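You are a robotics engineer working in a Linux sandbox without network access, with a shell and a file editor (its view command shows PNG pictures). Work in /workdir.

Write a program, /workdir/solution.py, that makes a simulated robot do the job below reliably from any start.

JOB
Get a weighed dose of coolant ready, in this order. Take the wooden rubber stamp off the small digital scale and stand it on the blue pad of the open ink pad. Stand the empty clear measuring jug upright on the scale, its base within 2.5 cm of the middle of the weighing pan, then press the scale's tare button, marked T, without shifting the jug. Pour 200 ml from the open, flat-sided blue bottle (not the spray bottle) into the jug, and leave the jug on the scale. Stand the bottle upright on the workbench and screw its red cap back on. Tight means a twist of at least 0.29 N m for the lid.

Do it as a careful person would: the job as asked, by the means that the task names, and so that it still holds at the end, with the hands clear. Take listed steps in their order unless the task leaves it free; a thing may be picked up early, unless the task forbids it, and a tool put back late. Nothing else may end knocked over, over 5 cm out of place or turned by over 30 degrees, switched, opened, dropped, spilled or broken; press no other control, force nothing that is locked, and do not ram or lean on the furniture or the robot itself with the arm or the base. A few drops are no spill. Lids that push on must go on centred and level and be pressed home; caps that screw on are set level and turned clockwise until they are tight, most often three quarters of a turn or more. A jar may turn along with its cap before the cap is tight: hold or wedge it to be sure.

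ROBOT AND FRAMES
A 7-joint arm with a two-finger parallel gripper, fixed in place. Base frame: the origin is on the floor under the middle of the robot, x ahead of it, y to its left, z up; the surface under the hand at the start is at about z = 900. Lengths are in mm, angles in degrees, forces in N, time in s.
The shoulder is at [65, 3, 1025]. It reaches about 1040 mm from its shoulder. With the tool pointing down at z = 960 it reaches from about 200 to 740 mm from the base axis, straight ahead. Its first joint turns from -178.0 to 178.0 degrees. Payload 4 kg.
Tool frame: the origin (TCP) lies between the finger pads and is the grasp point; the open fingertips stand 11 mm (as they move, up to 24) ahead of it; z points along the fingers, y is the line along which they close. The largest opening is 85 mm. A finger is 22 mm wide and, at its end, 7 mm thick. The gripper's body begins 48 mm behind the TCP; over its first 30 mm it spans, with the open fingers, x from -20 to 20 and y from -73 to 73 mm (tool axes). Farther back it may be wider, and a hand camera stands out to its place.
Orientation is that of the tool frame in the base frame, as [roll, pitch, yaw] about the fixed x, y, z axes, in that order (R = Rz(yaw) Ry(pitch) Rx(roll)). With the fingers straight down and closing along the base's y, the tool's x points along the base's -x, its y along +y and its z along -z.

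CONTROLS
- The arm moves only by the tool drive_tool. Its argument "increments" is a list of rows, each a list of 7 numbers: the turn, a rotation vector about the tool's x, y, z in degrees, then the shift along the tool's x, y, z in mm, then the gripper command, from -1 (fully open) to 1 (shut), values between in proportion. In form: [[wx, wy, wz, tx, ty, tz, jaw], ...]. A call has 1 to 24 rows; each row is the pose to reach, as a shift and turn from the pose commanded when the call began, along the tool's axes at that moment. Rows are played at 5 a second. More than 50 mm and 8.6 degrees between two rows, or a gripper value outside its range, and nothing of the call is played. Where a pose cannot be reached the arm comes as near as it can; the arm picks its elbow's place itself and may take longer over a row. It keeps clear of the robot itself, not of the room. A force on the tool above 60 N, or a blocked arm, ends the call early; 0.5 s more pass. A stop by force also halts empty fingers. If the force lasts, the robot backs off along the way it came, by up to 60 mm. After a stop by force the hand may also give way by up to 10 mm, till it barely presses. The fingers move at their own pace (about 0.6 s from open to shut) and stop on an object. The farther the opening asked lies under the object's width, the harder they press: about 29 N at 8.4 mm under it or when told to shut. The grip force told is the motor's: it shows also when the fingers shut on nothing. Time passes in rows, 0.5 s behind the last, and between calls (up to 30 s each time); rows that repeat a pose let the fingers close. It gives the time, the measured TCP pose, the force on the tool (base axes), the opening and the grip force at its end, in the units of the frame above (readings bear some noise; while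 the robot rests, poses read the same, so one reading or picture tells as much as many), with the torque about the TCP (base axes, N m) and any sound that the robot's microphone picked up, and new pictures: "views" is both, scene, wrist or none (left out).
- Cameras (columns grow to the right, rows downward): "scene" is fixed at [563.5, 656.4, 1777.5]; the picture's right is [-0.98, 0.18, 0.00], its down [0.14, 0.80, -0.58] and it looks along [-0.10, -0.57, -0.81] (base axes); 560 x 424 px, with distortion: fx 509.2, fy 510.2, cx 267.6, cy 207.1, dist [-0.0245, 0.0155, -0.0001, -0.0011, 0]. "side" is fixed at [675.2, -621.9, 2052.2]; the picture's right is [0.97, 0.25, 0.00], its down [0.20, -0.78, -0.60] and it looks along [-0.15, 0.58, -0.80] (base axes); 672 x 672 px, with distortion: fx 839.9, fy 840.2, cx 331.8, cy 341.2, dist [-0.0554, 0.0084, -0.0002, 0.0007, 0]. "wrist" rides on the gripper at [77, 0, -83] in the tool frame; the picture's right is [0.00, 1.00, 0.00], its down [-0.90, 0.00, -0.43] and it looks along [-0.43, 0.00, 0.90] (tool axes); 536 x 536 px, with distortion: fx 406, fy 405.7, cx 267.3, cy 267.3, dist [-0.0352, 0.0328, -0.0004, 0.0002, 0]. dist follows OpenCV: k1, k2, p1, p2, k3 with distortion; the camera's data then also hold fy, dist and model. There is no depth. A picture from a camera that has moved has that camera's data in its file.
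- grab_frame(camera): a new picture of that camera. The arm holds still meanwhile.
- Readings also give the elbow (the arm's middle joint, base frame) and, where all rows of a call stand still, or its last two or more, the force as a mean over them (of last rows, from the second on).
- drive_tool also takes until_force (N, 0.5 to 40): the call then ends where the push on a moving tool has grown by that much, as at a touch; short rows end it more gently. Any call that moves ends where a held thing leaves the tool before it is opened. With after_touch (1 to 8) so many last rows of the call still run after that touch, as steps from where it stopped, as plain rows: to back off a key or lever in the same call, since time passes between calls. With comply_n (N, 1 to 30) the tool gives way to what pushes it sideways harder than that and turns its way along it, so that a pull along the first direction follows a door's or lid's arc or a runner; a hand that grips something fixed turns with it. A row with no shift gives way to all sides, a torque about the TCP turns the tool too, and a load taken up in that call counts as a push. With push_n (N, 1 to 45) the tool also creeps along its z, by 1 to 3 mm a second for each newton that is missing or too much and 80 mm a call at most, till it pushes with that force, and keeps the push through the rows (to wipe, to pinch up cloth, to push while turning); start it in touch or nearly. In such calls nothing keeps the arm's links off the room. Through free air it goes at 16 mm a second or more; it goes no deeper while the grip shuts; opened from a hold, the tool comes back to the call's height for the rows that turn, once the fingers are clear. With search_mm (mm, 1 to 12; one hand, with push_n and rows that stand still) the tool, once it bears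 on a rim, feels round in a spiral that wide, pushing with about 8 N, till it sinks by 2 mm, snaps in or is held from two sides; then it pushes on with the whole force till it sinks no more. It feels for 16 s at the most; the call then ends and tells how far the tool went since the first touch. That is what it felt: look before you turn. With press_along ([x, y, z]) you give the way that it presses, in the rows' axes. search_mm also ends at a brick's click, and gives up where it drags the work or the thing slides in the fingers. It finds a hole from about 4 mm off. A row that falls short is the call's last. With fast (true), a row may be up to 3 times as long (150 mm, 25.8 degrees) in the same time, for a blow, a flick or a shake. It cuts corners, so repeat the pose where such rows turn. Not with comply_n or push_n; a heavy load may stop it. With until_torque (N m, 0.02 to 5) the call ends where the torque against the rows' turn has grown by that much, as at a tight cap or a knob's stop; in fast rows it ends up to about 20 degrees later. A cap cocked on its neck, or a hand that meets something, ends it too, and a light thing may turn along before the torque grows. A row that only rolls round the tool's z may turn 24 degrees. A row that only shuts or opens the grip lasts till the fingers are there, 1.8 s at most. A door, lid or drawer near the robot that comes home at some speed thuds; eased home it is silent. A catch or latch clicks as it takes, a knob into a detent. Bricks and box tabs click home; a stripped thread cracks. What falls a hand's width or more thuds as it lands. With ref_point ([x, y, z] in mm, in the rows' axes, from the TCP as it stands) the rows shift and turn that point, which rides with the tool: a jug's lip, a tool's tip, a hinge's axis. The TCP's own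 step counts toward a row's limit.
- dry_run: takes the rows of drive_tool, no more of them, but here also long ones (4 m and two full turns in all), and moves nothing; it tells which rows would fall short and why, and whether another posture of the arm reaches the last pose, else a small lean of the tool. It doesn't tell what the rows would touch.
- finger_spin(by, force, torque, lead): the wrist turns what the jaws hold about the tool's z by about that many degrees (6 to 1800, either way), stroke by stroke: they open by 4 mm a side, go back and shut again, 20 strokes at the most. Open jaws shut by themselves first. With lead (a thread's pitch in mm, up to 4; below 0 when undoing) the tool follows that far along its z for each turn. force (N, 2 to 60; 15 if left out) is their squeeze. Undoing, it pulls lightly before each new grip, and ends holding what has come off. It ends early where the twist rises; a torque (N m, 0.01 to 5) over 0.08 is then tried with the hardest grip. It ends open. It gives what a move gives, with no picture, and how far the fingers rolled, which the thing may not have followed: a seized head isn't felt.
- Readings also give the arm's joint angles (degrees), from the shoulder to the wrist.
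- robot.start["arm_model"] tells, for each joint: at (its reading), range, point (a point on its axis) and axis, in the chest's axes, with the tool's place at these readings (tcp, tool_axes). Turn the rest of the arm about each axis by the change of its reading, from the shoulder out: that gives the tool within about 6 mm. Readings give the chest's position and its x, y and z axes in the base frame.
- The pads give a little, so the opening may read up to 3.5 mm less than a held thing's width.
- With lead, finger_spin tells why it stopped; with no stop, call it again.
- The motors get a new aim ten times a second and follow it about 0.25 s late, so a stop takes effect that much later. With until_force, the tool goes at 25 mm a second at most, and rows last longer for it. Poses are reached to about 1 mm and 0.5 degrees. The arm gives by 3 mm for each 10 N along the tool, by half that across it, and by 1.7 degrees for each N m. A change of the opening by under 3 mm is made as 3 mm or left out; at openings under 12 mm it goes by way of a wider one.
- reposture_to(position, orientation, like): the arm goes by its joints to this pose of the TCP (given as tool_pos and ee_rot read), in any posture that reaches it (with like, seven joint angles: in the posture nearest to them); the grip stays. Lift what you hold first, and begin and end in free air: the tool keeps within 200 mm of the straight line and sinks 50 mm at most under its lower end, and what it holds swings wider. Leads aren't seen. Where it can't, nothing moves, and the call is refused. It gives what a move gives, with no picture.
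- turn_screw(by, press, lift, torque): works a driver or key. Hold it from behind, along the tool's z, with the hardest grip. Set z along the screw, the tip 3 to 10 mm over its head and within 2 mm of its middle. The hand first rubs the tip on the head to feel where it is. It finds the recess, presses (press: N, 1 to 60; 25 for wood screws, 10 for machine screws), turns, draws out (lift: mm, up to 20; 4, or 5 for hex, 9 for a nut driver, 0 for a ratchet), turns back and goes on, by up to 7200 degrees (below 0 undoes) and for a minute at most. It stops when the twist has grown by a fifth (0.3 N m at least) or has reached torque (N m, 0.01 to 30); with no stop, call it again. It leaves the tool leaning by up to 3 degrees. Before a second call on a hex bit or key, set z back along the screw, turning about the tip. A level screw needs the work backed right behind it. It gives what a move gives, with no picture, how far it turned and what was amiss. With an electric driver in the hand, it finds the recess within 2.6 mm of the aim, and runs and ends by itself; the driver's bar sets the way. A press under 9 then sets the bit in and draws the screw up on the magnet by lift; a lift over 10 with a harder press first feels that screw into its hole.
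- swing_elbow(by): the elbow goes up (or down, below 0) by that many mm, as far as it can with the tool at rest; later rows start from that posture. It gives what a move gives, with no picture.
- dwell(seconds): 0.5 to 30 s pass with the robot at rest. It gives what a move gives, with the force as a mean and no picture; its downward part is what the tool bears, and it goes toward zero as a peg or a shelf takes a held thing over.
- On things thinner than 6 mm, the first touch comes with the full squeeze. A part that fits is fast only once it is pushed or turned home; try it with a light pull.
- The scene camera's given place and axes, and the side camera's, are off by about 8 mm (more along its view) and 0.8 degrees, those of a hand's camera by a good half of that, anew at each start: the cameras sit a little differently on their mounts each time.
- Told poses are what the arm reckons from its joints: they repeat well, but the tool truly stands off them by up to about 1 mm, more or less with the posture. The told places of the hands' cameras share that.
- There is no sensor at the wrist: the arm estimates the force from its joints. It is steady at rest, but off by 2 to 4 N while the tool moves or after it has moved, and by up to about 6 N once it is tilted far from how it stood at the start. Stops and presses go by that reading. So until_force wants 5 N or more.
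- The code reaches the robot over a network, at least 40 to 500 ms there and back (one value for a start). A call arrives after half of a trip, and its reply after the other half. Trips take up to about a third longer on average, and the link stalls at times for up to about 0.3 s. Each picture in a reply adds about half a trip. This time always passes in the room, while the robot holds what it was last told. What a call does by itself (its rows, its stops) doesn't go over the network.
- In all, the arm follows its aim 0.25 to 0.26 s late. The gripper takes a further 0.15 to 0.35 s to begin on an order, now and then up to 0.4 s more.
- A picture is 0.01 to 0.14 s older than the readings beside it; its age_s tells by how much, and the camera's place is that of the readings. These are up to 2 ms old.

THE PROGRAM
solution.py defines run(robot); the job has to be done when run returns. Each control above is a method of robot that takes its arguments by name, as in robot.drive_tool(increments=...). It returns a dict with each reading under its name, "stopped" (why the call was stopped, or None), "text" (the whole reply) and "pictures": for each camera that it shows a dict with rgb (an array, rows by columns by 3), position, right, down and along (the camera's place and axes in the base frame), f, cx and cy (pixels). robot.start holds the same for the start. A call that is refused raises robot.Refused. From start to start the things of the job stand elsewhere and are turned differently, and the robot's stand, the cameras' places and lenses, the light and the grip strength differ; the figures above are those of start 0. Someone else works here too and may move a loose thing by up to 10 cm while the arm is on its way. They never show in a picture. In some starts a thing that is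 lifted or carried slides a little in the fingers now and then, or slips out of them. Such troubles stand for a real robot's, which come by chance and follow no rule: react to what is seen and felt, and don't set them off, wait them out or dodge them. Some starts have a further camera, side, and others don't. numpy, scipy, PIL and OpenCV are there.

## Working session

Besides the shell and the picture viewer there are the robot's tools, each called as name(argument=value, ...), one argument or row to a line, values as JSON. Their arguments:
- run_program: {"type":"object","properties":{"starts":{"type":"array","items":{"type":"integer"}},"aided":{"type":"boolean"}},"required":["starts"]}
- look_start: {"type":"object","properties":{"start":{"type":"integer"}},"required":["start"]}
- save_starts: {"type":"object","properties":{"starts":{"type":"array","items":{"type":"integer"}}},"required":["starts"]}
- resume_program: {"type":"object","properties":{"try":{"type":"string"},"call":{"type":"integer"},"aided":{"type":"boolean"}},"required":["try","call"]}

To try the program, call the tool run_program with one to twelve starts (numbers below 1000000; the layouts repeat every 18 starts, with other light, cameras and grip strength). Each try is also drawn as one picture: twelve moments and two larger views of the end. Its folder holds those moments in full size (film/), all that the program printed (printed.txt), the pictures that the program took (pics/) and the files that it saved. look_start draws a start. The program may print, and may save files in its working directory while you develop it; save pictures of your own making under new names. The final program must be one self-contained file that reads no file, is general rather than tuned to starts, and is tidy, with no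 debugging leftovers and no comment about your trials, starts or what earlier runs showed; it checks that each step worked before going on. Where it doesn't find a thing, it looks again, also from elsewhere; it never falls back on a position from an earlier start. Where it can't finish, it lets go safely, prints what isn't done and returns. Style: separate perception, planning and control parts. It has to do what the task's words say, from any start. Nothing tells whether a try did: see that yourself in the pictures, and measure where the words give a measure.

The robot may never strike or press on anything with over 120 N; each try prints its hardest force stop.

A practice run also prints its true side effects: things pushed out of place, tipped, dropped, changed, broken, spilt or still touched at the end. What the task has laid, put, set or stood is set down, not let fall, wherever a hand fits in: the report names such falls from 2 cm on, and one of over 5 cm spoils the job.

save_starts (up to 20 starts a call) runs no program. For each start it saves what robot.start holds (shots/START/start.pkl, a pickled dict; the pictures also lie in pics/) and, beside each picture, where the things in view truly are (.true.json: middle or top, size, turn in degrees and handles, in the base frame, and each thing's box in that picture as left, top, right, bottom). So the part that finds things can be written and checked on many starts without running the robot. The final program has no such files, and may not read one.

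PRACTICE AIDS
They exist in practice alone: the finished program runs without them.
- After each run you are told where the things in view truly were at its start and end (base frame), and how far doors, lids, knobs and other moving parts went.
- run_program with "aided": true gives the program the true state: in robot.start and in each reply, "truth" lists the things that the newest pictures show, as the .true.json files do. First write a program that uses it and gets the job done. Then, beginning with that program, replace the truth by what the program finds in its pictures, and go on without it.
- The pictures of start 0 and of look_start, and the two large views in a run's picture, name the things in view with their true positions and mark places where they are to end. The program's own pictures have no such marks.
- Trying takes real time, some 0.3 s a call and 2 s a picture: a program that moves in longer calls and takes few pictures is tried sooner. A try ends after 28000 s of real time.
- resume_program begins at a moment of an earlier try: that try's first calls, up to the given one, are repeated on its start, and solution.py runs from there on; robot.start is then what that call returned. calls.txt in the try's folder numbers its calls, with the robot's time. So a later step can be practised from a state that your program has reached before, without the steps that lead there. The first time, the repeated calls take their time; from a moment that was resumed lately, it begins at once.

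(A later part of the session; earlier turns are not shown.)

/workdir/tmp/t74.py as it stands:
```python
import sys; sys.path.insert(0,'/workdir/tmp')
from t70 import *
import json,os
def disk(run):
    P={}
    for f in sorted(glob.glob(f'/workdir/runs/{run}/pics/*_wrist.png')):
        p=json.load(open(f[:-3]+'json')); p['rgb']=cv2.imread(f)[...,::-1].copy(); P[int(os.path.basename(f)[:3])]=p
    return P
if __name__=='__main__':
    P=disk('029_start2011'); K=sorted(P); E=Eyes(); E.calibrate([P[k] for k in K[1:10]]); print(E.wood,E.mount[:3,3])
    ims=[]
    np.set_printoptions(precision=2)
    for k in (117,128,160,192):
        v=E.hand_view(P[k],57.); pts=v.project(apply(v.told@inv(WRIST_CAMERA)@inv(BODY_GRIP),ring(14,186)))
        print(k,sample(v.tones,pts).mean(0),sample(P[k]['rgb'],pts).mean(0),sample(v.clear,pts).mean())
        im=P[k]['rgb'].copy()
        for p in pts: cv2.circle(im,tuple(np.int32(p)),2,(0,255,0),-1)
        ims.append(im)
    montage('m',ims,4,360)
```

run_program(
  starts=[2041,2042,2043,2044,2045,2046,2047,2048,2049,2050,2051,2052],
)

```text
start 2041: the program ran to its end; ended at 436 s after 224 calls; force stops 0; side effects: none; picture: runs/039_start2041/film.png
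truly, at the start (base frame, mm): rubber stamp middle [314.0, 80.0, 957.0], turned 0.0 degrees; ink top [651.0, 118.0, 914.0], turned 58.0 degrees; measuring jug middle [650.0, 515.0, 972.0], turned 0.0 degrees; bench scale pan top [314.0, 80.0, 918.0], turned -90.0 degrees; bench scale tare button middle [210.0, 25.0, 919.0], slid to -0.0 (shut 0.0, open 2.0); coolant bottle middle [316.0, 380.0, 1011.0], turned 72.0 degrees; workbench top top [496.0, 130.0, 900.0], turned -90.0 degrees; bench scale middle [296.0, 80.0, 909.0], turned -90.0 degrees; sponge middle [596.0, -70.0, 916.0]; degreaser bottle trigger middle [755.0, -60.0, 1080.0], turned to -0.0 degrees (shut 0.0, open 20.0); thick steel plate middle [276.0, -210.0, 901.0], turned 91.0 degrees; sanding block middle [476.0, -230.0, 915.0], turned 80.0 degrees; degreaser bottle middle [726.0, -70.0, 1012.0], turned -160.0 degrees; ink pad middle [620.0, 137.0, 908.0], turned 58.0 degrees
truly, at the end (base frame, mm): rubber stamp middle [654.0, 118.0, 953.0], turned 60.0 degrees; ink top [651.0, 118.0, 914.0], turned 58.0 degrees; measuring jug middle [328.0, 80.0, 990.0], turned -3.0 degrees; bench scale pan top [314.0, 80.0, 918.0], turned -90.0 degrees; bench scale tare button middle [210.0, 25.0, 919.0], slid to -0.0 (shut 0.0, open 2.0); coolant bottle middle [335.0, 353.0, 1011.0], turned 91.0 degrees; workbench top top [496.0, 130.0, 900.0], turned -90.0 degrees
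truly, parts that move: bench scale tare button slides from 0 (shut) to 2 (open) mm: -0 at the start, -0 to 1.7 on the way, -0 at the end; degreaser bottle trigger turns from 0 (shut) to 20 (open) degrees: -0 at the start, -0 to -0 on the way, -0 at the end; folder bending handle turns from 0 (shut) to 100 (open) degrees: -0 at the start, -0 to -0 on the way, -0 at the end; folder clamp turns from 0 (shut) to 80 (open) degrees: 80 at the start, 80 to 80 on the way, 80 at the end; middle workbench drawer slides from 0 (shut) to 445 (open) mm: 0 at the start, 0 to 0 on the way, 0 at the end; top right parts cabinet drawer slides from 0 (shut) to 125 (open) mm: 0 at the start, 0 to 0 on the way, 0 at the end; middle right parts cabinet drawer slides from 0 (shut) to 125 (open) mm: 0 at the start, 0 to 0 on the way, 0 at the end; bottom right parts cabinet drawer slides from 0 (shut) to 125 (open) mm: 0 at the start, 0 to 0 on the way, 0 at the end
The scale shows 204 g.

start 2042: the program ran to its end; ended at 411 s after 222 calls; force stops 0; side effects: none; picture: runs/039_start2042/film.png
truly, at the start (base frame, mm): rubber stamp middle [660.0, -75.0, 957.0], turned 45.0 degrees; ink top [845.0, 191.0, 914.0], turned 178.0 degrees; measuring jug middle [716.0, 324.0, 972.0], turned 45.0 degrees; bench scale pan top [660.0, -75.0, 918.0], turned -45.0 degrees; bench scale tare button middle [626.0, -188.0, 919.0], slid to -0.0 (shut 0.0, open 2.0); coolant bottle middle [505.0, 130.0, 1011.0], turned -84.0 degrees; workbench top top [754.0, 89.0, 900.0], turned -45.0 degrees; lid middle [361.0, 106.0, 911.0], turned 45.0 degrees; folder bending handle middle [288.0, 245.0, 962.0], turned to -0.0 degrees (shut 0.0, open 100.0); folder clamp middle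 [436.0, 393.0, 1064.0], turned to 80.0 degrees (shut 0.0, open 80.0)
truly, at the end (base frame, mm): rubber stamp middle [847.0, 194.0, 953.0], turned -4.0 degrees; ink top [845.0, 191.0, 914.0], turned 178.0 degrees; measuring jug middle [670.0, -66.0, 990.0], turned 47.0 degrees; bench scale tare button middle [626.0, -188.0, 919.0], slid to -0.0 (shut 0.0, open 2.0); coolant bottle middle [509.0, 133.0, 1011.0], turned -125.0 degrees; workbench top top [754.0, 89.0, 900.0], turned -45.0 degrees
truly, parts that move: bench scale tare button slides from 0 (shut) to 2 (open) mm: -0 at the start, -0 to 1.6 on the way, -0 at the end; folder bending handle turns from 0 (shut) to 100 (open) degrees: -0 at the start, -0 to -0 on the way, -0 at the end; folder clamp turns from 0 (shut) to 80 (open) degrees: 80 at the start, 80 to 80 on the way, 80 at the end; press lever turns from 0 (shut) to 80 (open) degrees: -0 at the start, -0 to -0 on the way, -0 at the end; press ram slides from 0 (shut) to 69 (open) mm: 0 at the start, 0 to 0 on the way, 0 at the end; degreaser bottle trigger turns from 0 (shut) to 20 (open) degrees: -0 at the start, -0 to -0 on the way, -0 at the end; top right parts cabinet drawer slides from 0 (shut) to 125 (open) mm: 0 at the start, 0 to 0 on the way, 0 at the end; middle right parts cabinet drawer slides from 0 (shut) to 125 (open) mm: 0 at the start, 0 to 0 on the way, 0 at the end
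The scale shows 205 g.
Setback: the arm took another posture than planned.

start 2043: the program ran to its end; ended at 385 s after 223 calls; force stops 0; side effects: none; picture: runs/039_start2043/film.png
truly, at the start (base frame, mm): rubber stamp middle [378.0, 208.0, 957.0], turned 45.0 degrees; ink top [470.0, 430.0, 914.0], turned 20.0 degrees; measuring jug middle [310.0, 727.0, 972.0], turned 45.0 degrees; bench scale pan top [378.0, 208.0, 918.0], turned -45.0 degrees; bench scale tare button middle [343.0, 95.0, 919.0], slid to -0.0 (shut 0.0, open 2.0); coolant bottle middle [240.0, 286.0, 1011.0], turned 56.0 degrees; workbench top top [471.0, 372.0, 900.0], turned -45.0 degrees; bench scale middle [365.0, 195.0, 909.0], turned -45.0 degrees; thick steel plate middle [556.0, -24.0, 901.0], turned 136.0 degrees
truly, at the end (base frame, mm): rubber stamp middle [471.0, 431.0, 953.0], turned 19.0 degrees; ink top [470.0, 430.0, 914.0], turned 20.0 degrees; measuring jug middle [386.0, 216.0, 990.0], turned 45.0 degrees; bench scale pan top [378.0, 208.0, 918.0], turned -45.0 degrees; bench scale tare button middle [343.0, 95.0, 919.0], slid to -0.0 (shut 0.0, open 2.0); coolant bottle middle [264.0, 453.0, 1011.0], turned -62.0 degrees; workbench top top [471.0, 372.0, 900.0], turned -45.0 degrees
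truly, parts that move: bench scale tare button slides from 0 (shut) to 2 (open) mm: -0 at the start, -0 to 1.3 on the way, -0 at the end; folder bending handle turns from 0 (shut) to 100 (open) degrees: -0 at the start, -0 to -0 on the way, -0 at the end; folder clamp turns from 0 (shut) to 80 (open) degrees: 80 at the start, 80 to 80 on the way, 80 at the end; degreaser bottle trigger turns from 0 (shut) to 20 (open) degrees: -0 at the start, -0 to -0 on the way, -0 at the end; top right parts cabinet drawer slides from 0 (shut) to 125 (open) mm: 0 at the start, 0 to 0 on the way, 0 at the end; middle right parts cabinet drawer slides from 0 (shut) to 125 (open) mm: 0 at the start, 0 to 0 on the way, 0 at the end; bottom right parts cabinet drawer slides from 0 (shut) to 125 (open) mm: 0 at the start, 0 to 0 on the way, 0 at the end
The scale shows 197 g.

start 2044: the program ran to its end; ended at 398 s after 230 calls; force stops 0; side effects: none; picture: runs/039_start2044/film.png
truly, at the start (base frame, mm): rubber stamp middle [378.0, 279.0, 957.0], turned 45.0 degrees; ink top [492.0, 613.0, 914.0], turned 175.0 degrees; measuring jug middle [307.0, 790.0, 972.0], turned 45.0 degrees; bench scale pan top [378.0, 279.0, 918.0], turned -45.0 degrees; bench scale tare button middle [343.0, 166.0, 919.0], slid to -0.0 (shut 0.0, open 2.0); coolant bottle middle [177.0, 496.0, 1011.0], turned 143.0 degrees; workbench top top [471.0, 443.0, 900.0], turned -45.0 degrees; bench scale middle [365.0, 266.0, 909.0], turned -45.0 degrees; thick steel plate middle [556.0, 47.0, 901.0], turned 136.0 degrees
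truly, at the end (base frame, mm): rubber stamp middle [495.0, 615.0, 953.0], turned -6.0 degrees; ink top [492.0, 613.0, 914.0], turned 175.0 degrees; measuring jug middle [394.0, 292.0, 990.0], turned 44.0 degrees; bench scale pan top [378.0, 279.0, 918.0], turned -45.0 degrees; bench scale tare button middle [343.0, 166.0, 919.0], slid to -0.0 (shut 0.0, open 2.0); coolant bottle middle [276.0, 469.0, 1011.0], turned 167.0 degrees; workbench top top [471.0, 443.0, 900.0], turned -45.0 degrees
truly, parts that move: bench scale tare button slides from 0 (shut) to 2 (open) mm: -0 at the start, -0 to 1.7 on the way, -0 at the end; folder bending handle turns from 0 (shut) to 100 (open) degrees: -0 at the start, -0 to -0 on the way, -0 at the end; folder clamp turns from 0 (shut) to 80 (open) degrees: 80 at the start, 80 to 80 on the way, 80 at the end; degreaser bottle trigger turns from 0 (shut) to 20 (open) degrees: -0 at the start, -0 to -0 on the way, -0 at the end; top right parts cabinet drawer slides from 0 (shut) to 125 (open) mm: 0 at the start, 0 to 0 on the way, 0 at the end; middle right parts cabinet drawer slides from 0 (shut) to 125 (open) mm: 0 at the start, 0 to 0 on the way, 0 at the end; bottom right parts cabinet drawer slides from 0 (shut) to 125 (open) mm: 0 at the start, 0 to 0 on the way, 0 at the end
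The scale shows 202 g.

start 2045: the program ran to its end; ended at 415 s after 237 calls; force stops 0; side effects: none; picture: runs/039_start2045/film.png
truly, at the start (base frame, mm): rubber stamp middle [660.0, -4.0, 957.0], turned 45.0 degrees; ink top [801.0, 204.0, 914.0], turned -105.0 degrees; measuring jug middle [611.0, 296.0, 972.0], turned 45.0 degrees; bench scale pan top [660.0, -4.0, 918.0], turned -45.0 degrees; bench scale tare button middle [626.0, -117.0, 919.0], slid to -0.0 (shut 0.0, open 2.0); coolant bottle middle [511.0, 111.0, 1011.0], turned -10.0 degrees; workbench top top [754.0, 160.0, 900.0], turned -45.0 degrees; lid middle [361.0, 177.0, 911.0], turned 45.0 degrees
truly, at the end (base frame, mm): rubber stamp middle [804.0, 204.0, 953.0], turned 75.0 degrees; ink top [801.0, 204.0, 914.0], turned -105.0 degrees; measuring jug middle [674.0, 2.0, 990.0], turned 40.0 degrees; bench scale pan top [660.0, -4.0, 918.0], turned -45.0 degrees; bench scale tare button middle [626.0, -117.0, 919.0], slid to -0.0 (shut 0.0, open 2.0); coolant bottle middle [529.0, 142.0, 1011.0], turned 40.0 degrees; workbench top top [754.0, 160.0, 900.0], turned -45.0 degrees
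truly, parts that move: bench scale tare button slides from 0 (shut) to 2 (open) mm: -0 at the start, -0 to 1.6 on the way, -0 at the end; press lever turns from 0 (shut) to 80 (open) degrees: -0 at the start, -0 to -0 on the way, -0 at the end; folder bending handle turns from 0 (shut) to 100 (open) degrees: -0 at the start, -0 to -0 on the way, -0 at the end; folder clamp turns from 0 (shut) to 80 (open) degrees: 80 at the start, 80 to 80 on the way, 80 at the end; degreaser bottle trigger turns from 0 (shut) to 20 (open) degrees: -0 at the start, -0 to -0 on the way, -0 at the end
The scale shows 198 g.
Setback: not where it was: the bottle.

start 2046: the program ran to its end; ended at 381 s after 222 calls; force stops 0; side effects: none; picture: runs/039_start2046/film.png
truly, at the start (base frame, mm): rubber stamp middle [519.0, 66.0, 957.0], turned 45.0 degrees; ink top [742.0, 284.0, 914.0], turned -36.0 degrees; measuring jug middle [469.0, 575.0, 972.0], turned 45.0 degrees; bench scale pan top [519.0, 66.0, 918.0], turned -45.0 degrees; bench scale tare button middle [484.0, -46.0, 919.0], slid to -0.0 (shut 0.0, open 2.0); coolant bottle middle [363.0, 241.0, 1011.0], turned -116.0 degrees; workbench top top [612.0, 230.0, 900.0], turned -45.0 degrees; bench scale middle [506.0, 54.0, 909.0], turned -45.0 degrees; lid middle [219.0, 247.0, 911.0], turned 45.0 degrees
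truly, at the end (base frame, mm): rubber stamp middle [743.0, 284.0, 953.0], turned -35.0 degrees; ink top [742.0, 284.0, 914.0], turned -36.0 degrees; measuring jug middle [530.0, 77.0, 990.0], turned 44.0 degrees; bench scale pan top [519.0, 66.0, 918.0], turned -45.0 degrees; bench scale tare button middle [484.0, -46.0, 919.0], slid to -0.0 (shut 0.0, open 2.0); coolant bottle middle [386.0, 243.0, 1011.0], turned -114.0 degrees; workbench top top [612.0, 230.0, 900.0], turned -45.0 degrees
truly, parts that move: bench scale tare button slides from 0 (shut) to 2 (open) mm: -0 at the start, -0 to 1.7 on the way, -0 at the end; folder bending handle turns from 0 (shut) to 100 (open) degrees: -0 at the start, -0 to -0 on the way, -0 at the end; folder clamp turns from 0 (shut) to 80 (open) degrees: 80 at the start, 80 to 80 on the way, 80 at the end; degreaser bottle trigger turns from 0 (shut) to 20 (open) degrees: -0 at the start, -0 to -0 on the way, -0 at the end; top right parts cabinet drawer slides from 0 (shut) to 125 (open) mm: 0 at the start, 0 to 0 on the way, 0 at the end; middle right parts cabinet drawer slides from 0 (shut) to 125 (open) mm: 0 at the start, 0 to 0 on the way, 0 at the end; bottom right parts cabinet drawer slides from 0 (shut) to 125 (open) mm: 0 at the start, 0 to 0 on the way, 0 at the end
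The scale shows 203 g.

start 2047: the program ran to its end; ended at 401 s after 237 calls; force stops 0; side effects: none; picture: runs/039_start2047/film.png
truly, at the start (base frame, mm): rubber stamp middle [364.0, 130.0, 957.0], turned 0.0 degrees; ink top [553.0, 191.0, 914.0], turned -136.0 degrees; measuring jug middle [791.0, 291.0, 972.0], turned 0.0 degrees; bench scale pan top [364.0, 130.0, 918.0], turned -90.0 degrees; bench scale tare button middle [260.0, 75.0, 919.0], slid to -0.0 (shut 0.0, open 2.0); coolant bottle middle [467.0, 454.0, 1011.0], turned -2.0 degrees; workbench top top [546.0, 180.0, 900.0], turned -90.0 degrees; lid middle [280.0, 470.0, 911.0], turned 0.0 degrees; folder bending handle middle [327.0, 620.0, 962.0], turned to -0.0 degrees (shut 0.0, open 100.0)
truly, at the end (base frame, mm): rubber stamp middle [555.0, 190.0, 953.0], turned 45.0 degrees; ink top [553.0, 191.0, 914.0], turned -136.0 degrees; measuring jug middle [378.0, 128.0, 990.0], turned -6.0 degrees; bench scale pan top [364.0, 130.0, 918.0], turned -90.0 degrees; bench scale tare button middle [260.0, 75.0, 919.0], slid to -0.0 (shut 0.0, open 2.0); coolant bottle middle [404.0, 372.0, 1011.0], turned -42.0 degrees; workbench top top [546.0, 180.0, 900.0], turned -90.0 degrees
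truly, parts that move: bench scale tare button slides from 0 (shut) to 2 (open) mm: -0 at the start, -0 to 1.6 on the way, -0 at the end; folder bending handle turns from 0 (shut) to 100 (open) degrees: -0 at the start, -0 to -0 on the way, -0 at the end; degreaser bottle trigger turns from 0 (shut) to 20 (open) degrees: -0 at the start, -0 to -0 on the way, -0 at the end; folder clamp turns from 0 (shut) to 80 (open) degrees: 80 at the start, 80 to 80 on the way, 80 at the end
The scale shows 199 g.
Setback: not where it was: the bottle.

start 2048: the program ran to its end; ended at 455 s after 223 calls; force stops 0; side effects: none; picture: runs/039_start2048/film.png
truly, at the start (base frame, mm): rubber stamp middle [364.0, -470.0, 957.0], turned 0.0 degrees; ink top [536.0, -415.0, 914.0], turned -172.0 degrees; measuring jug middle [627.0, -237.0, 972.0], turned 0.0 degrees; bench scale pan top [364.0, -470.0, 918.0], turned -90.0 degrees; bench scale tare button middle [260.0, -525.0, 919.0], slid to -0.0 (shut 0.0, open 2.0); coolant bottle middle [426.0, -268.0, 1011.0], turned 150.0 degrees; workbench top top [546.0, -420.0, 900.0], turned -90.0 degrees; folder clamp middle [537.0, 20.0, 1064.0], turned to 80.0 degrees (shut 0.0, open 80.0); folder bending handle middle [327.0, 20.0, 962.0], turned to -0.0 degrees (shut 0.0, open 100.0); lid middle [280.0, -130.0, 911.0], turned 0.0 degrees; press lever middle [351.0, 315.0, 1243.0], turned to -0.0 degrees (shut 0.0, open 80.0); press ram middle [316.0, 360.0, 1127.0], slid to 0.0 (shut 0.0, open 69.0)
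truly, at the end (base frame, mm): rubber stamp middle [539.0, -415.0, 953.0], turned 9.0 degrees; ink top [536.0, -415.0, 914.0], turned -172.0 degrees; measuring jug middle [379.0, -467.0, 990.0], turned 5.0 degrees; bench scale pan top [364.0, -470.0, 918.0], turned -90.0 degrees; bench scale tare button middle [260.0, -525.0, 919.0], slid to -0.0 (shut 0.0, open 2.0); coolant bottle middle [426.0, -267.0, 1011.0], turned -179.0 degrees; workbench top top [546.0, -420.0, 900.0], turned -90.0 degrees; press lever middle [351.0, 315.0, 1243.0], turned to -0.0 degrees (shut 0.0, open 80.0); press ram middle [316.0, 360.0, 1127.0], slid to 0.0 (shut 0.0, open 69.0); marking die middle [316.0, 360.0, 1020.0], slid to -0.0 (shut 0.0, open 12.0)
truly, parts that move: bench scale tare button slides from 0 (shut) to 2 (open) mm: -0 at the start, -0 to 1.6 on the way, -0 at the end; folder clamp turns from 0 (shut) to 80 (open) degrees: 80 at the start, 80 to 80 on the way, 80 at the end; folder bending handle turns from 0 (shut) to 100 (open) degrees: -0 at the start, -0 to -0 on the way, -0 at the end; press lever turns from 0 (shut) to 80 (open) degrees: -0 at the start, -0 to -0 on the way, -0 at the end; press ram slides from 0 (shut) to 69 (open) mm: 0 at the start, 0 to 0 on the way, 0 at the end; marking die slides from 0 (shut) to 12 (open) mm: -0 at the start, -0 to -0 on the way, -0 at the end; top right parts cabinet drawer slides from 0 (shut) to 125 (open) mm: 0 at the start, 0 to 0 on the way, 0 at the end; left workbench drawer slides from 0 (shut) to 445 (open) mm: 0 at the start, 0 to 0 on the way, 0 at the end
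The scale shows 199 g.

start 2049: the program ran to its end; ended at 425 s after 247 calls; force stops 0; side effects: none; picture: runs/039_start2049/film.png
truly, at the start (base frame, mm): rubber stamp middle [625.0, -40.0, 957.0], turned 45.0 degrees; ink top [721.0, 230.0, 914.0], turned 165.0 degrees; measuring jug middle [514.0, 285.0, 972.0], turned 45.0 degrees; bench scale pan top [625.0, -40.0, 918.0], turned -45.0 degrees; bench scale tare button middle [590.0, -152.0, 919.0], slid to -0.0 (shut 0.0, open 2.0); coolant bottle middle [419.0, 102.0, 1011.0], turned 22.0 degrees; workbench top top [718.0, 124.0, 900.0], turned -45.0 degrees; folder clamp middle [401.0, 429.0, 1064.0], turned to 80.0 degrees (shut 0.0, open 80.0); press lever middle [61.0, 506.0, 1243.0], turned to -0.0 degrees (shut 0.0, open 80.0); folder bending handle middle [253.0, 281.0, 962.0], turned to -0.0 degrees (shut 0.0, open 100.0); press ram middle [4.0, 513.0, 1127.0], slid to 0.0 (shut 0.0, open 69.0); marking die middle [4.0, 513.0, 1020.0], slid to -0.0 (shut 0.0, open 12.0); lid middle [325.0, 141.0, 911.0], turned 45.0 degrees; top right parts cabinet drawer middle [466.0, 735.0, 1132.0], slid to 0.0 (shut 0.0, open 125.0)
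truly, at the end (base frame, mm): rubber stamp middle [721.0, 233.0, 953.0], turned -16.0 degrees; ink top [721.0, 230.0, 914.0], turned 165.0 degrees; measuring jug middle [633.0, -26.0, 990.0], turned 48.0 degrees; bench scale pan top [625.0, -40.0, 918.0], turned -45.0 degrees; bench scale tare button middle [590.0, -152.0, 919.0], slid to -0.0 (shut 0.0, open 2.0); coolant bottle middle [443.0, 108.0, 1011.0], turned 69.0 degrees; workbench top top [718.0, 124.0, 900.0], turned -45.0 degrees
truly, parts that move: bench scale tare button slides from 0 (shut) to 2 (open) mm: -0 at the start, -0 to 1.6 on the way, -0 at the end; folder clamp turns from 0 (shut) to 80 (open) degrees: 80 at the start, 80 to 80 on the way, 80 at the end; press lever turns from 0 (shut) to 80 (open) degrees: -0 at the start, -0 to -0 on the way, -0 at the end; folder bending handle turns from 0 (shut) to 100 (open) degrees: -0 at the start, -0 to -0 on the way, -0 at the end; press ram slides from 0 (shut) to 69 (open) mm: 0 at the start, 0 to 0 on the way, 0 at the end; marking die slides from 0 (shut) to 12 (open) mm: -0 at the start, -0 to -0 on the way, -0 at the end; top right parts cabinet drawer slides from 0 (shut) to 125 (open) mm: 0 at the start, 0 to 0 on the way, 0 at the end; middle workbench drawer slides from 0 (shut) to 445 (open) mm: 0 at the start, 0 to 0 on the way, 0 at the end
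Setback: not where it was: the jug.
The scale shows 203 g.

start 2050: the program ran to its end; ended at 402 s after 218 calls; force stops 0; side effects: none; picture: runs/039_start2050/film.png
truly, at the start (base frame, mm): rubber stamp middle [208.0, -378.0, 957.0], turned -45.0 degrees; ink top [415.0, -617.0, 914.0], turned -25.0 degrees; measuring jug middle [720.0, -270.0, 972.0], turned -45.0 degrees; bench scale pan top [208.0, -378.0, 918.0], turned -135.0 degrees; bench scale tare button middle [96.0, -343.0, 919.0], slid to -0.0 (shut 0.0, open 2.0); coolant bottle middle [355.0, -254.0, 1011.0], turned 114.0 degrees; workbench top top [372.0, -471.0, 900.0], turned -135.0 degrees; folder bending handle middle [528.0, -5.0, 962.0], turned to -0.0 degrees (shut 0.0, open 100.0); lid middle [389.0, -78.0, 911.0], turned -45.0 degrees; press lever middle [754.0, 187.0, 1243.0], turned to -0.0 degrees (shut 0.0, open 80.0); folder clamp middle [676.0, -153.0, 1064.0], turned to 80.0 degrees (shut 0.0, open 80.0)
truly, at the end (base frame, mm): rubber stamp middle [416.0, -619.0, 953.0], turned -24.0 degrees; ink top [415.0, -617.0, 914.0], turned -25.0 degrees; measuring jug middle [218.0, -388.0, 990.0], turned -43.0 degrees; bench scale pan top [208.0, -378.0, 918.0], turned -135.0 degrees; bench scale tare button middle [96.0, -343.0, 919.0], slid to -0.0 (shut 0.0, open 2.0); coolant bottle middle [358.0, -250.0, 1011.0], turned 47.0 degrees; workbench top top [372.0, -471.0, 900.0], turned -135.0 degrees
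truly, parts that move: bench scale tare button slides from 0 (shut) to 2 (open) mm: -0 at the start, -0 to 1.5 on the way, -0 at the end; folder bending handle turns from 0 (shut) to 100 (open) degrees: -0 at the start, -0 to -0 on the way, -0 at the end; press lever turns from 0 (shut) to 80 (open) degrees: -0 at the start, -0 to -0 on the way, -0 at the end; folder clamp turns from 0 (shut) to 80 (open) degrees: 80 at the start, 80 to 80 on the way, 80 at the end; degreaser bottle trigger turns from 0 (shut) to 20 (open) degrees: -0 at the start, -0 to -0 on the way, -0 at the end; middle workbench drawer slides from 0 (shut) to 445 (open) mm: 0 at the start, 0 to 0 on the way, 0 at the end; top right parts cabinet drawer slides from 0 (shut) to 125 (open) mm: 0 at the start, 0 to 0 on the way, 0 at the end; middle right parts cabinet drawer slides from 0 (shut) to 125 (open) mm: 0 at the start, 0 to 0 on the way, 0 at the end
The scale shows 196 g.

start 2051: the program ran to its end; ended at 516 s after 318 calls; force stops 0; side effects: none; picture: runs/039_start2051/film.png
truly, at the start (base frame, mm): rubber stamp middle [625.0, -40.0, 957.0], turned 45.0 degrees; ink top [826.0, 190.0, 914.0], turned 100.0 degrees; measuring jug middle [540.0, 251.0, 972.0], turned 45.0 degrees; bench scale pan top [625.0, -40.0, 918.0], turned -45.0 degrees; bench scale tare button middle [590.0, -152.0, 919.0], slid to -0.0 (shut 0.0, open 2.0); coolant bottle middle [501.0, 59.0, 1011.0], turned 6.0 degrees; workbench top top [718.0, 124.0, 900.0], turned -45.0 degrees
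truly, at the end (base frame, mm): rubber stamp middle [826.0, 188.0, 953.0], turned 100.0 degrees; ink top [826.0, 190.0, 914.0], turned 100.0 degrees; measuring jug middle [636.0, -32.0, 990.0], turned 44.0 degrees; bench scale pan top [625.0, -40.0, 918.0], turned -45.0 degrees; bench scale tare button middle [590.0, -152.0, 919.0], slid to -0.0 (shut 0.0, open 2.0); coolant bottle middle [492.0, 90.0, 1011.0], turned 25.0 degrees; workbench top top [718.0, 124.0, 900.0], turned -45.0 degrees
truly, parts that move: bench scale tare button slides from 0 (shut) to 2 (open) mm: -0 at the start, -0 to 1.4 on the way, -0 at the end; press lever turns from 0 (shut) to 80 (open) degrees: -0 at the start, -0 to -0 on the way, -0 at the end; folder clamp turns from 0 (shut) to 80 (open) degrees: 80 at the start, 80 to 80 on the way, 80 at the end; folder bending handle turns from 0 (shut) to 100 (open) degrees: -0 at the start, -0 to -0 on the way, -0 at the end
Setback: not where it was: the pad.
The scale shows 198 g.
Setback: not where it was: the bottle.

start 2052: the program ran to its end; ended at 428 s after 211 calls; force stops 0; side effects: none; picture: runs/039_start2052/film.png
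truly, at the start (base frame, mm): rubber stamp middle [464.0, -70.0, 957.0], turned 0.0 degrees; ink top [736.0, 27.0, 914.0], turned 1.0 degrees; measuring jug middle [752.0, 316.0, 972.0], turned 0.0 degrees; bench scale pan top [464.0, -70.0, 918.0], turned -90.0 degrees; bench scale tare button middle [360.0, -125.0, 919.0], slid to -0.0 (shut 0.0, open 2.0); coolant bottle middle [432.0, 174.0, 1011.0], turned 97.0 degrees; workbench top top [646.0, -20.0, 900.0], turned -90.0 degrees; lid middle [380.0, 270.0, 911.0], turned 0.0 degrees; folder bending handle middle [427.0, 420.0, 962.0], turned to -0.0 degrees (shut 0.0, open 100.0); bench scale middle [446.0, -70.0, 909.0], turned -90.0 degrees; folder clamp middle [637.0, 420.0, 1064.0], turned to 80.0 degrees (shut 0.0, open 80.0)
truly, at the end (base frame, mm): rubber stamp middle [739.0, 26.0, 953.0], turned 1.0 degrees; ink top [736.0, 27.0, 914.0], turned 1.0 degrees; measuring jug middle [479.0, -71.0, 990.0], turned 0.0 degrees; bench scale pan top [464.0, -70.0, 918.0], turned -90.0 degrees; bench scale tare button middle [360.0, -125.0, 919.0], slid to -0.0 (shut 0.0, open 2.0); coolant bottle middle [456.0, 172.0, 1011.0], turned 115.0 degrees; workbench top top [646.0, -20.0, 900.0], turned -90.0 degrees
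truly, parts that move: bench scale tare button slides from 0 (shut) to 2 (open) mm: -0 at the start, -0 to 1.4 on the way, -0 at the end; folder bending handle turns from 0 (shut) to 100 (open) degrees: -0 at the start, -0 to -0 on the way, -0 at the end; folder clamp turns from 0 (shut) to 80 (open) degrees: 80 at the start, 80 to 80 on the way, 80 at the end; press lever turns from 0 (shut) to 80 (open) degrees: -0 at the start, -0 to -0 on the way, -0 at the end; degreaser bottle trigger turns from 0 (shut) to 20 (open) degrees: -0 at the start, -0 to -0 on the way, -0 at the end; top right parts cabinet drawer slides from 0 (shut) to 125 (open) mm: 0 at the start, 0 to 0 on the way, 0 at the end; middle right parts cabinet drawer slides from 0 (shut) to 125 (open) mm: 0 at the start, 0 to 0 on the way, 0 at the end; bottom right parts cabinet drawer slides from 0 (shut) to 125 (open) mm: 0 at the start, 0 to 0 on the way, 0 at the end
The scale shows 204 g.
```

View /workdir/runs/039_start2042/film.png

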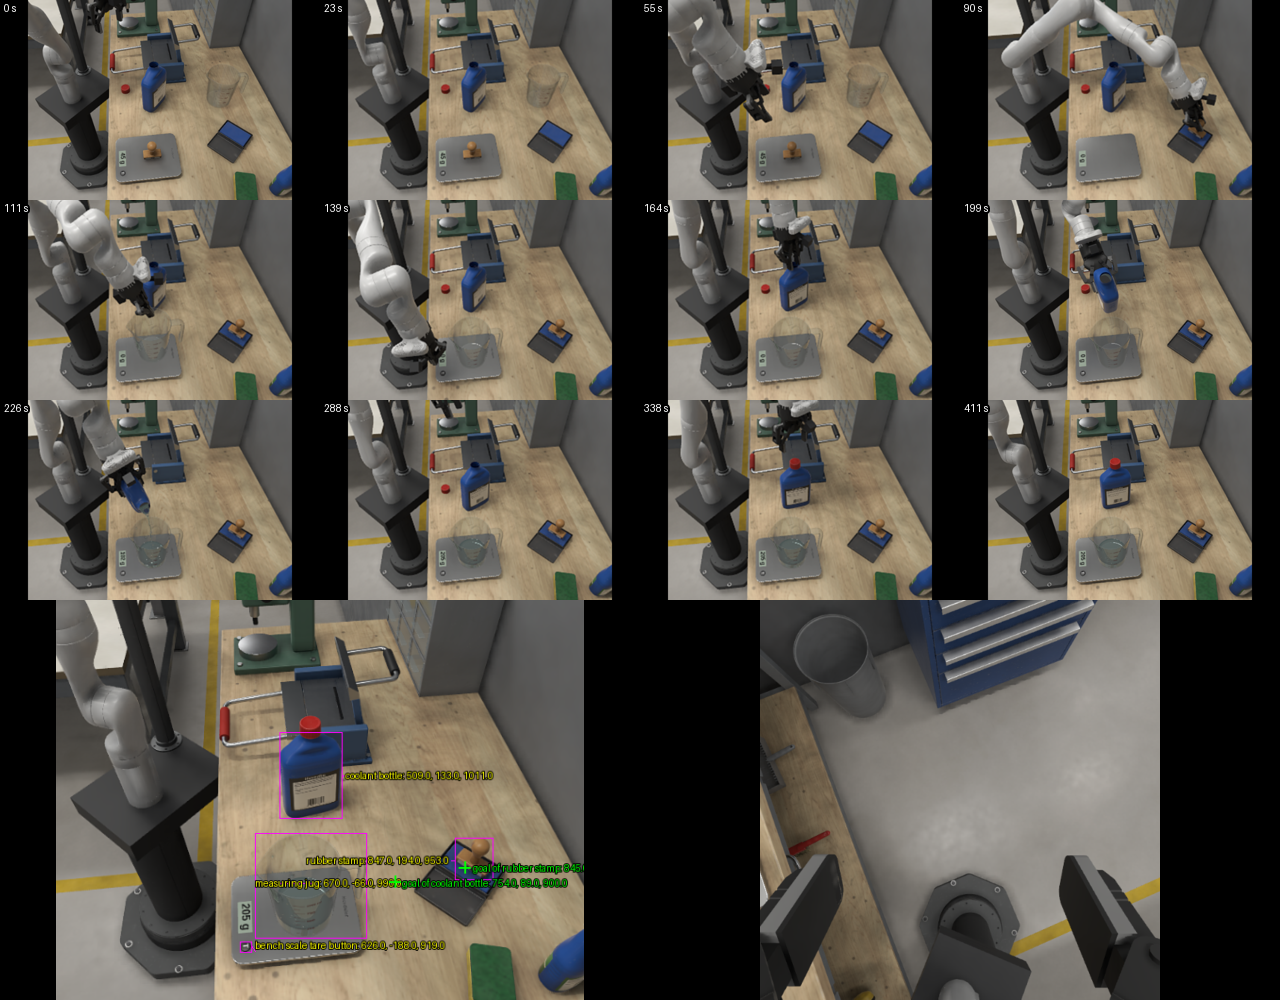

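```bash
cd /workdir; cat tmp/t103.py; ls runs/039_start2042 runs/039_start2042/pics | head -30; grep -n "repost" runs/039_start2042/calls.txt | cut -c1-220 | tail -22
```

```text
import sys; sys.path.insert(0,'/workdir/tmp')
from t74 import *
run=sys.argv[1]; step=int(sys.argv[2])
P=disk(run); K=sorted(P); E=Eyes(); E.calibrate([P[k] for k in K[1:10]]); S=E.find('scale',E.overviews,{})
T={int(l.split()[0]):float(l.split()[1]) for l in open(f'/workdir/runs/{run}/calls.txt') if l[0].isdigit()}
out=[]; n=0
for k in K:
    v=View(P[k]); b=v.told@inv(WRIST_CAMERA)@inv(BODY_GRIP); lip=apply(b,(17,0,218))
    if norm(lip[:2]-S[:2,3])<45 and 45<tilt_of(b)<100 and lip[2]>1100:
        n+=1
        if n%step: continue
        v=E.hand_view(P[k],57.); out.append(f"{k}@{T.get(k,0):.0f}:{tilt_of(b):.1f}={Display.read(v,S,10)}")
print(*out)
runs/039_start2042:
calls.txt
film
film.png
pics
printed.txt
solution.py

runs/039_start2042/pics:
000_scene.json
000_scene.png
000_side.json
000_side.png
000_wrist.json
000_wrist.png
008_wrist.json
008_wrist.png
011_wrist.json
011_wrist.png
013_wrist.json
013_wrist.png
016_wrist.json
016_wrist.png
018_wrist.json
018_wrist.png
022_wrist.json
022_wrist.png
025_wrist.json
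025_wrist.png
027_wrist.json
85:85 171.8 s reposture_to
86:86 174.5 s reposture_to
94:94 192.0 s reposture_to
95:95 197.3 s reposture_to
148:148 256.3 s reposture_to
149:149 265.1 s reposture_to
157:157 280.8 s reposture_to
158:158 283.4 s reposture_to
159:159 286.1 s reposture_to
162:162 291.9 s reposture_to
169:169 303.8 s reposture_to
170:170 308.9 s reposture_to
171:171 312.9 s reposture_to
181:181 338.2 s reposture_to
182:182 344.2 s reposture_to
183:183 348.9 s reposture_to
212:212 397.4 s reposture_to
213:213 400.3 s reposture_to
215:215 402.9 s reposture_to
217:217 405.1 s reposture_to
219:219 407.7 s reposture_to
221:221 410.3 s reposture_to
```

```bash
cd /workdir; for s in 2042 2041 2052 2050 2043 2046; do echo == $s; python tmp/t103.py 039_start$s 1 2>&1 | tail -1 | sed 's/[0-9]*@//g'; done
```

```text
== 2042
85:46.2=45 226:49.8=0 229:49.7=0 230:51.7=0 231:53.0=0 232:54.7=0 233:56.0=0 234:57.5=0 235:59.0=0 236:60.5=0 237:62.2=0 238:63.6=0 240:65.0=0 241:66.6=0 242:67.8=0 243:69.7=0 244:70.8=0 245:72.7=2 246:74.0=19 247:74.7=39 251:75.8=58 256:76.0=75 265:76.9=85 266:77.6=102 272:78.0=120 274:78.2=132 275:78.5=142 276:79.1=154 278:79.1=163 281:79.1=171 283:79.1=177 286:79.1=181 286:79.2=185 288:79.1=187 292:79.6=188 292:79.4=193 293:79.4=194 296:79.7=188 298:79.8=190 300:80.4=193 304:80.4=200 309:75.2=205 313:70.0=205 313:70.1=205 315:70.1=205
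== 2041
89:60.1=45 262:50.0=0 265:49.9=0 266:51.9=0 268:52.8=0 269:54.8=0 270:56.1=0 271:57.5=0 272:58.9=0 273:60.7=0 274:62.3=0 275:63.5=0 278:64.9=0 279:66.6=0 280:68.0=0 282:69.8=0 286:71.1=3 288:71.9=15 290:72.2=30 293:73.2=39 294:73.8=55 299:74.6=69 301:75.4=85 302:76.2=117 306:76.2=127 306:77.0=135 308:77.8=148 311:77.8=164 314:77.8=173 316:77.8=179 318:77.8=184 318:77.8=187 320:77.8=188 320:78.1=189 322:78.1=192 325:78.1=193 327:78.4=195 332:78.7=200 335:78.7=205 335:73.6=209 337:68.8=204 340:68.8=204 342:68.8=204
== 2052
84:60.0=45 248:50.1=0 251:50.1=0 252:51.5=0 254:53.0=0 255:54.5=0 256:56.0=0 257:57.4=0 259:59.3=0 260:60.5=0 261:61.6=0 264:63.6=0 265:64.9=0 266:66.3=0 268:68.1=0 269:69.4=0 273:71.4=2 276:72.1=22 277:73.2=38 282:74.0=61 284:74.4=77 287:75.2=92 289:76.1=109 289:76.4=126 291:77.3=141 295:77.3=158 299:77.3=167 302:77.4=175 303:77.3=179 304:77.6=182 305:77.8=187 308:77.8=193 311:77.8=195 314:78.1=197 317:78.4=200 319:78.3=206 320:73.5=209 321:68.2=204 323:68.3=204 324:68.3=204
== 2050
76:60.2=45 235:50.5=0 238:50.5=0 239:51.4=0 240:52.9=0 241:54.9=0 242:56.1=0 244:57.3=0 245:59.5=0 246:60.3=0 247:62.2=0 249:63.5=0 250:65.3=0 252:66.6=0 253:67.7=0 254:70.1=0 258:70.9=2 260:72.6=7 261:73.0=33 266:74.3=47 268:74.9=68 269:75.1=82 272:76.1=96 273:76.8=114 274:76.9=132 278:77.6=143 282:77.5=157 285:77.5=164 285:78.0=170 287:78.0=177 287:78.0=183 290:78.1=188 291:78.0=192 293:78.0=195 299:78.0=196 302:78.5=196 302:78.7=201 304:73.6=202 307:68.4=196 309:68.5=196 317:68.5=196
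== 2043
232:50.3=0 235:50.2=0 236:51.4=0 236:53.2=0 237:54.4=0 238:55.9=0 239:57.7=0 240:59.1=0 241:60.4=0 242:62.2=0 242:63.6=0 243:64.9=0 244:66.4=0 246:68.1=0 247:69.8=0 248:70.8=2 248:71.9=16 249:72.8=32 250:72.7=48 251:73.8=58 252:74.8=75 256:75.0=93 258:75.8=105 259:76.5=120 262:76.5=136 263:76.5=147 268:76.5=153 270:77.3=158 272:77.8=166 273:77.8=178 273:75.8=183 275:75.8=179 277:76.3=178 279:76.7=178 281:76.8=178 281:77.4=178 282:77.5=180 282:78.3=183 285:78.3=191 287:76.4=197 288:71.4=197 291:66.4=197 297:66.5=197 297:66.5=197
== 2046
221:50.1=0 224:50.1=0 225:51.7=0 226:53.2=0 227:54.5=0 228:56.0=0 228:57.6=0 229:59.0=0 230:60.5=0 231:62.3=0 232:63.7=0 233:64.7=0 235:66.7=0 236:68.0=0 237:69.3=0 238:71.1=3 238:71.8=16 240:72.2=28 241:73.7=39 242:73.6=55 242:74.5=64 246:75.2=84 250:75.7=97 255:76.4=111 258:76.8=127 264:76.8=139 266:77.0=148 267:77.2=156 268:77.6=163 270:77.8=171 270:77.9=177 272:77.9=183 274:77.9=188 276:77.9=192 276:77.9=195 277:77.9=196 277:77.9=197 280:77.9=198 281:78.3=199 285:78.6=201 288:78.6=206 289:73.5=208 290:68.5=203 291:68.5=203 294:68.5=203
```

```bash
cd /workdir; cat src/30_control.py; sed -n 150,185p runs/039_start2042/calls.txt | cut -c1-160
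```

```text
# ======================================================================================
# Control
# ======================================================================================


class Setback(Exception):
    """Something went wrong that a new attempt at the step may mend."""


def need(value, trouble):
    if value is None or value is False or value is np.False_:
        raise Setback(trouble)
    return value


class Arm:
    """The robot's controls in terms of frames, with the latest readings."""

    MOST_ROWS = 24

    def __init__(self, robot, kinematics):
        self.robot, self.kinematics = robot, kinematics
        self.jaw = -1.0
        self.lost_hold = False      # whether a thing has left the fingers since they last moved
        self._note(robot.start)

    def _note(self, reply):
        self.tool = shift(*reply["tool_pos"])
        self.tool[:3, :3] = Rotation.from_euler("xyz", reply["ee_rot"], degrees=True).as_matrix()
        self.joints = np.array(reply["joint angles"], float)
        self.gap, self.squeeze = reply["finger_gap"], reply["finger_force"]
        self.clock, self.stopped = reply["clock"], reply.get("stopped") or ""
        self.lost_hold |= "left the tool" in self.stopped
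        self.pictures = dict(reply.get("pictures") or {})

    def picture(self, camera):
        """A picture that was taken since the last move."""
        if camera not in self.pictures:
            self.pictures.update(self.robot.grab_frame(camera=camera)["pictures"])
        return self.pictures[camera]

    def wait(self, seconds):
        self._note(self.robot.dwell(seconds=seconds))

    def drive(self, path, **options):
        """Play the frames of a path as the rows of one call."""
        steps = inv(self.tool) @ np.array(path)
        turns = Rotation.from_matrix(steps[:, :3, :3]).as_rotvec(degrees=True)
        self._play(np.column_stack([turns, steps[:, :3, 3]]), **options)

    def _play(self, rows, **options):
        increments = [[*map(float, row), self.jaw] for row in rows]
        self._note(self.robot.drive_tool(increments=increments, **options))

    def move(self, *keys, pace=1.0):
        """Go through these frames along straight lines, easing in and out of each."""
        keys = list(keys)
        while keys:
            rows = []
            while keys:
                here = rows[-1] if rows else self.tool
                leg = fill_path([here, keys[0]], 31 * pace, 5.4 * pace, eased=True)[1:]
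                if len(leg) > self.MOST_ROWS:
                    keys.insert(0, blend(here, keys[0], [0.5])[0])
                elif len(rows) + len(leg) > self.MOST_ROWS:
                    break
                else:
                    rows.extend(leg)
                    keys.pop(0)
            self.drive(rows)
            distance, angle = apart(self.tool, rows[-1])
            need(not self.stopped, f"the arm was stopped ({self.stopped})")
            need(distance < 10 and angle < 4, "the arm fell short of its way")

    def rise_to(self, z):
        self.move(at_height(self.tool, z))

    def glide(self, keys):
        """Go slowly through frames that lie close together, without a stop at each."""
        path = fill_path([self.tool, *keys], 16, 3.2)[1:]
        for rows in np.array_split(path, np.ceil(len(path) / self.MOST_ROWS)):
            self.drive(rows)
            need(not self.stopped, f"the arm was stopped ({self.stopped})")

    def feel(self, key, force, mm=5.0):
        """Go straight toward a frame, and tell whether the hand touched something first."""
        distance, _ = apart(self.tool, key)
        self.drive(fill_path([self.tool, key], max(mm, distance / 23.5), 5)[1:], until_force=force)
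        return bool(self.stopped)

    def roll(self, degrees, step, **options):
        """Turn about the tool's own axis; clockwise from above for a hand that points down."""
        angles = np.linspace(0, degrees, 1 + int(np.clip(np.ceil(abs(degrees) / step), 1, self.MOST_ROWS)))[1:]
        self._play([[0, 0, angle, 0, 0, 0] for angle in angles], **options)

    def hold_still(self, rows, **options):
        self._play(np.zeros((rows, 6)), **options)

    def grip(self, opening):
        jaw = float(1 - 2 * opening / OPEN)
        if jaw != self.jaw:
            self.jaw = jaw
            self.hold_still(2)
            self.lost_hold = False

    def repose(self, joints):
        """Go to a posture along a straight line in the joints."""
        count = max(1, int(np.ceil(np.abs(joints - self.joints)[:6].max() / 60)))
        for posture in np.linspace(self.joints, joints, count + 1)[1:]:
            tool = self.kinematics.forward(posture)[0]
            angles = Rotation.from_matrix(tool[:3, :3]).as_euler("xyz", degrees=True)
            try:
                self._note(self.robot.reposture_to(position=tool[:3, 3].tolist(), orientation=angles.tolist(),
                                                   like=posture.tolist()))
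            except self.robot.Refused:
                self.move(*self.kinematics.forward(np.linspace(self.joints, posture, 5)[1:])[0])
            need(not self.stopped, f"the arm was stopped ({self.stopped})")
            need(np.abs(self.joints - posture)[3:].max() < 60, "the arm took another posture than planned")


150 266.2 s dwell
151 267.8 s drive_tool
152 272.4 s drive_tool
153 273.9 s drive_tool
154 274.9 s drive_tool
155 276.4 s drive_tool
156 278.2 s drive_tool
157 280.8 s reposture_to
158 283.4 s reposture_to
159 286.1 s reposture_to
160 286.2 s grab_frame
161 288.1 s drive_tool
162 291.9 s reposture_to
163 292.0 s grab_frame
164 293.4 s drive_tool
165 293.5 s grab_frame
166 296.3 s drive_tool
167 297.9 s drive_tool
168 299.8 s drive_tool
169 303.8 s reposture_to
170 308.9 s reposture_to
171 312.9 s reposture_to
172 313.0 s grab_frame
173 315.0 s drive_tool
174 318.6 s drive_tool
175 320.0 s drive_tool
176 328.6 s drive_tool
177 329.8 s drive_tool
178 331.9 s drive_tool
179 333.1 s drive_tool
180 333.3 s grab_frame
181 338.2 s reposture_to
182 344.2 s reposture_to
183 348.9 s reposture_to
184 349.0 s grab_frame
185 351.2 s drive_tool
```

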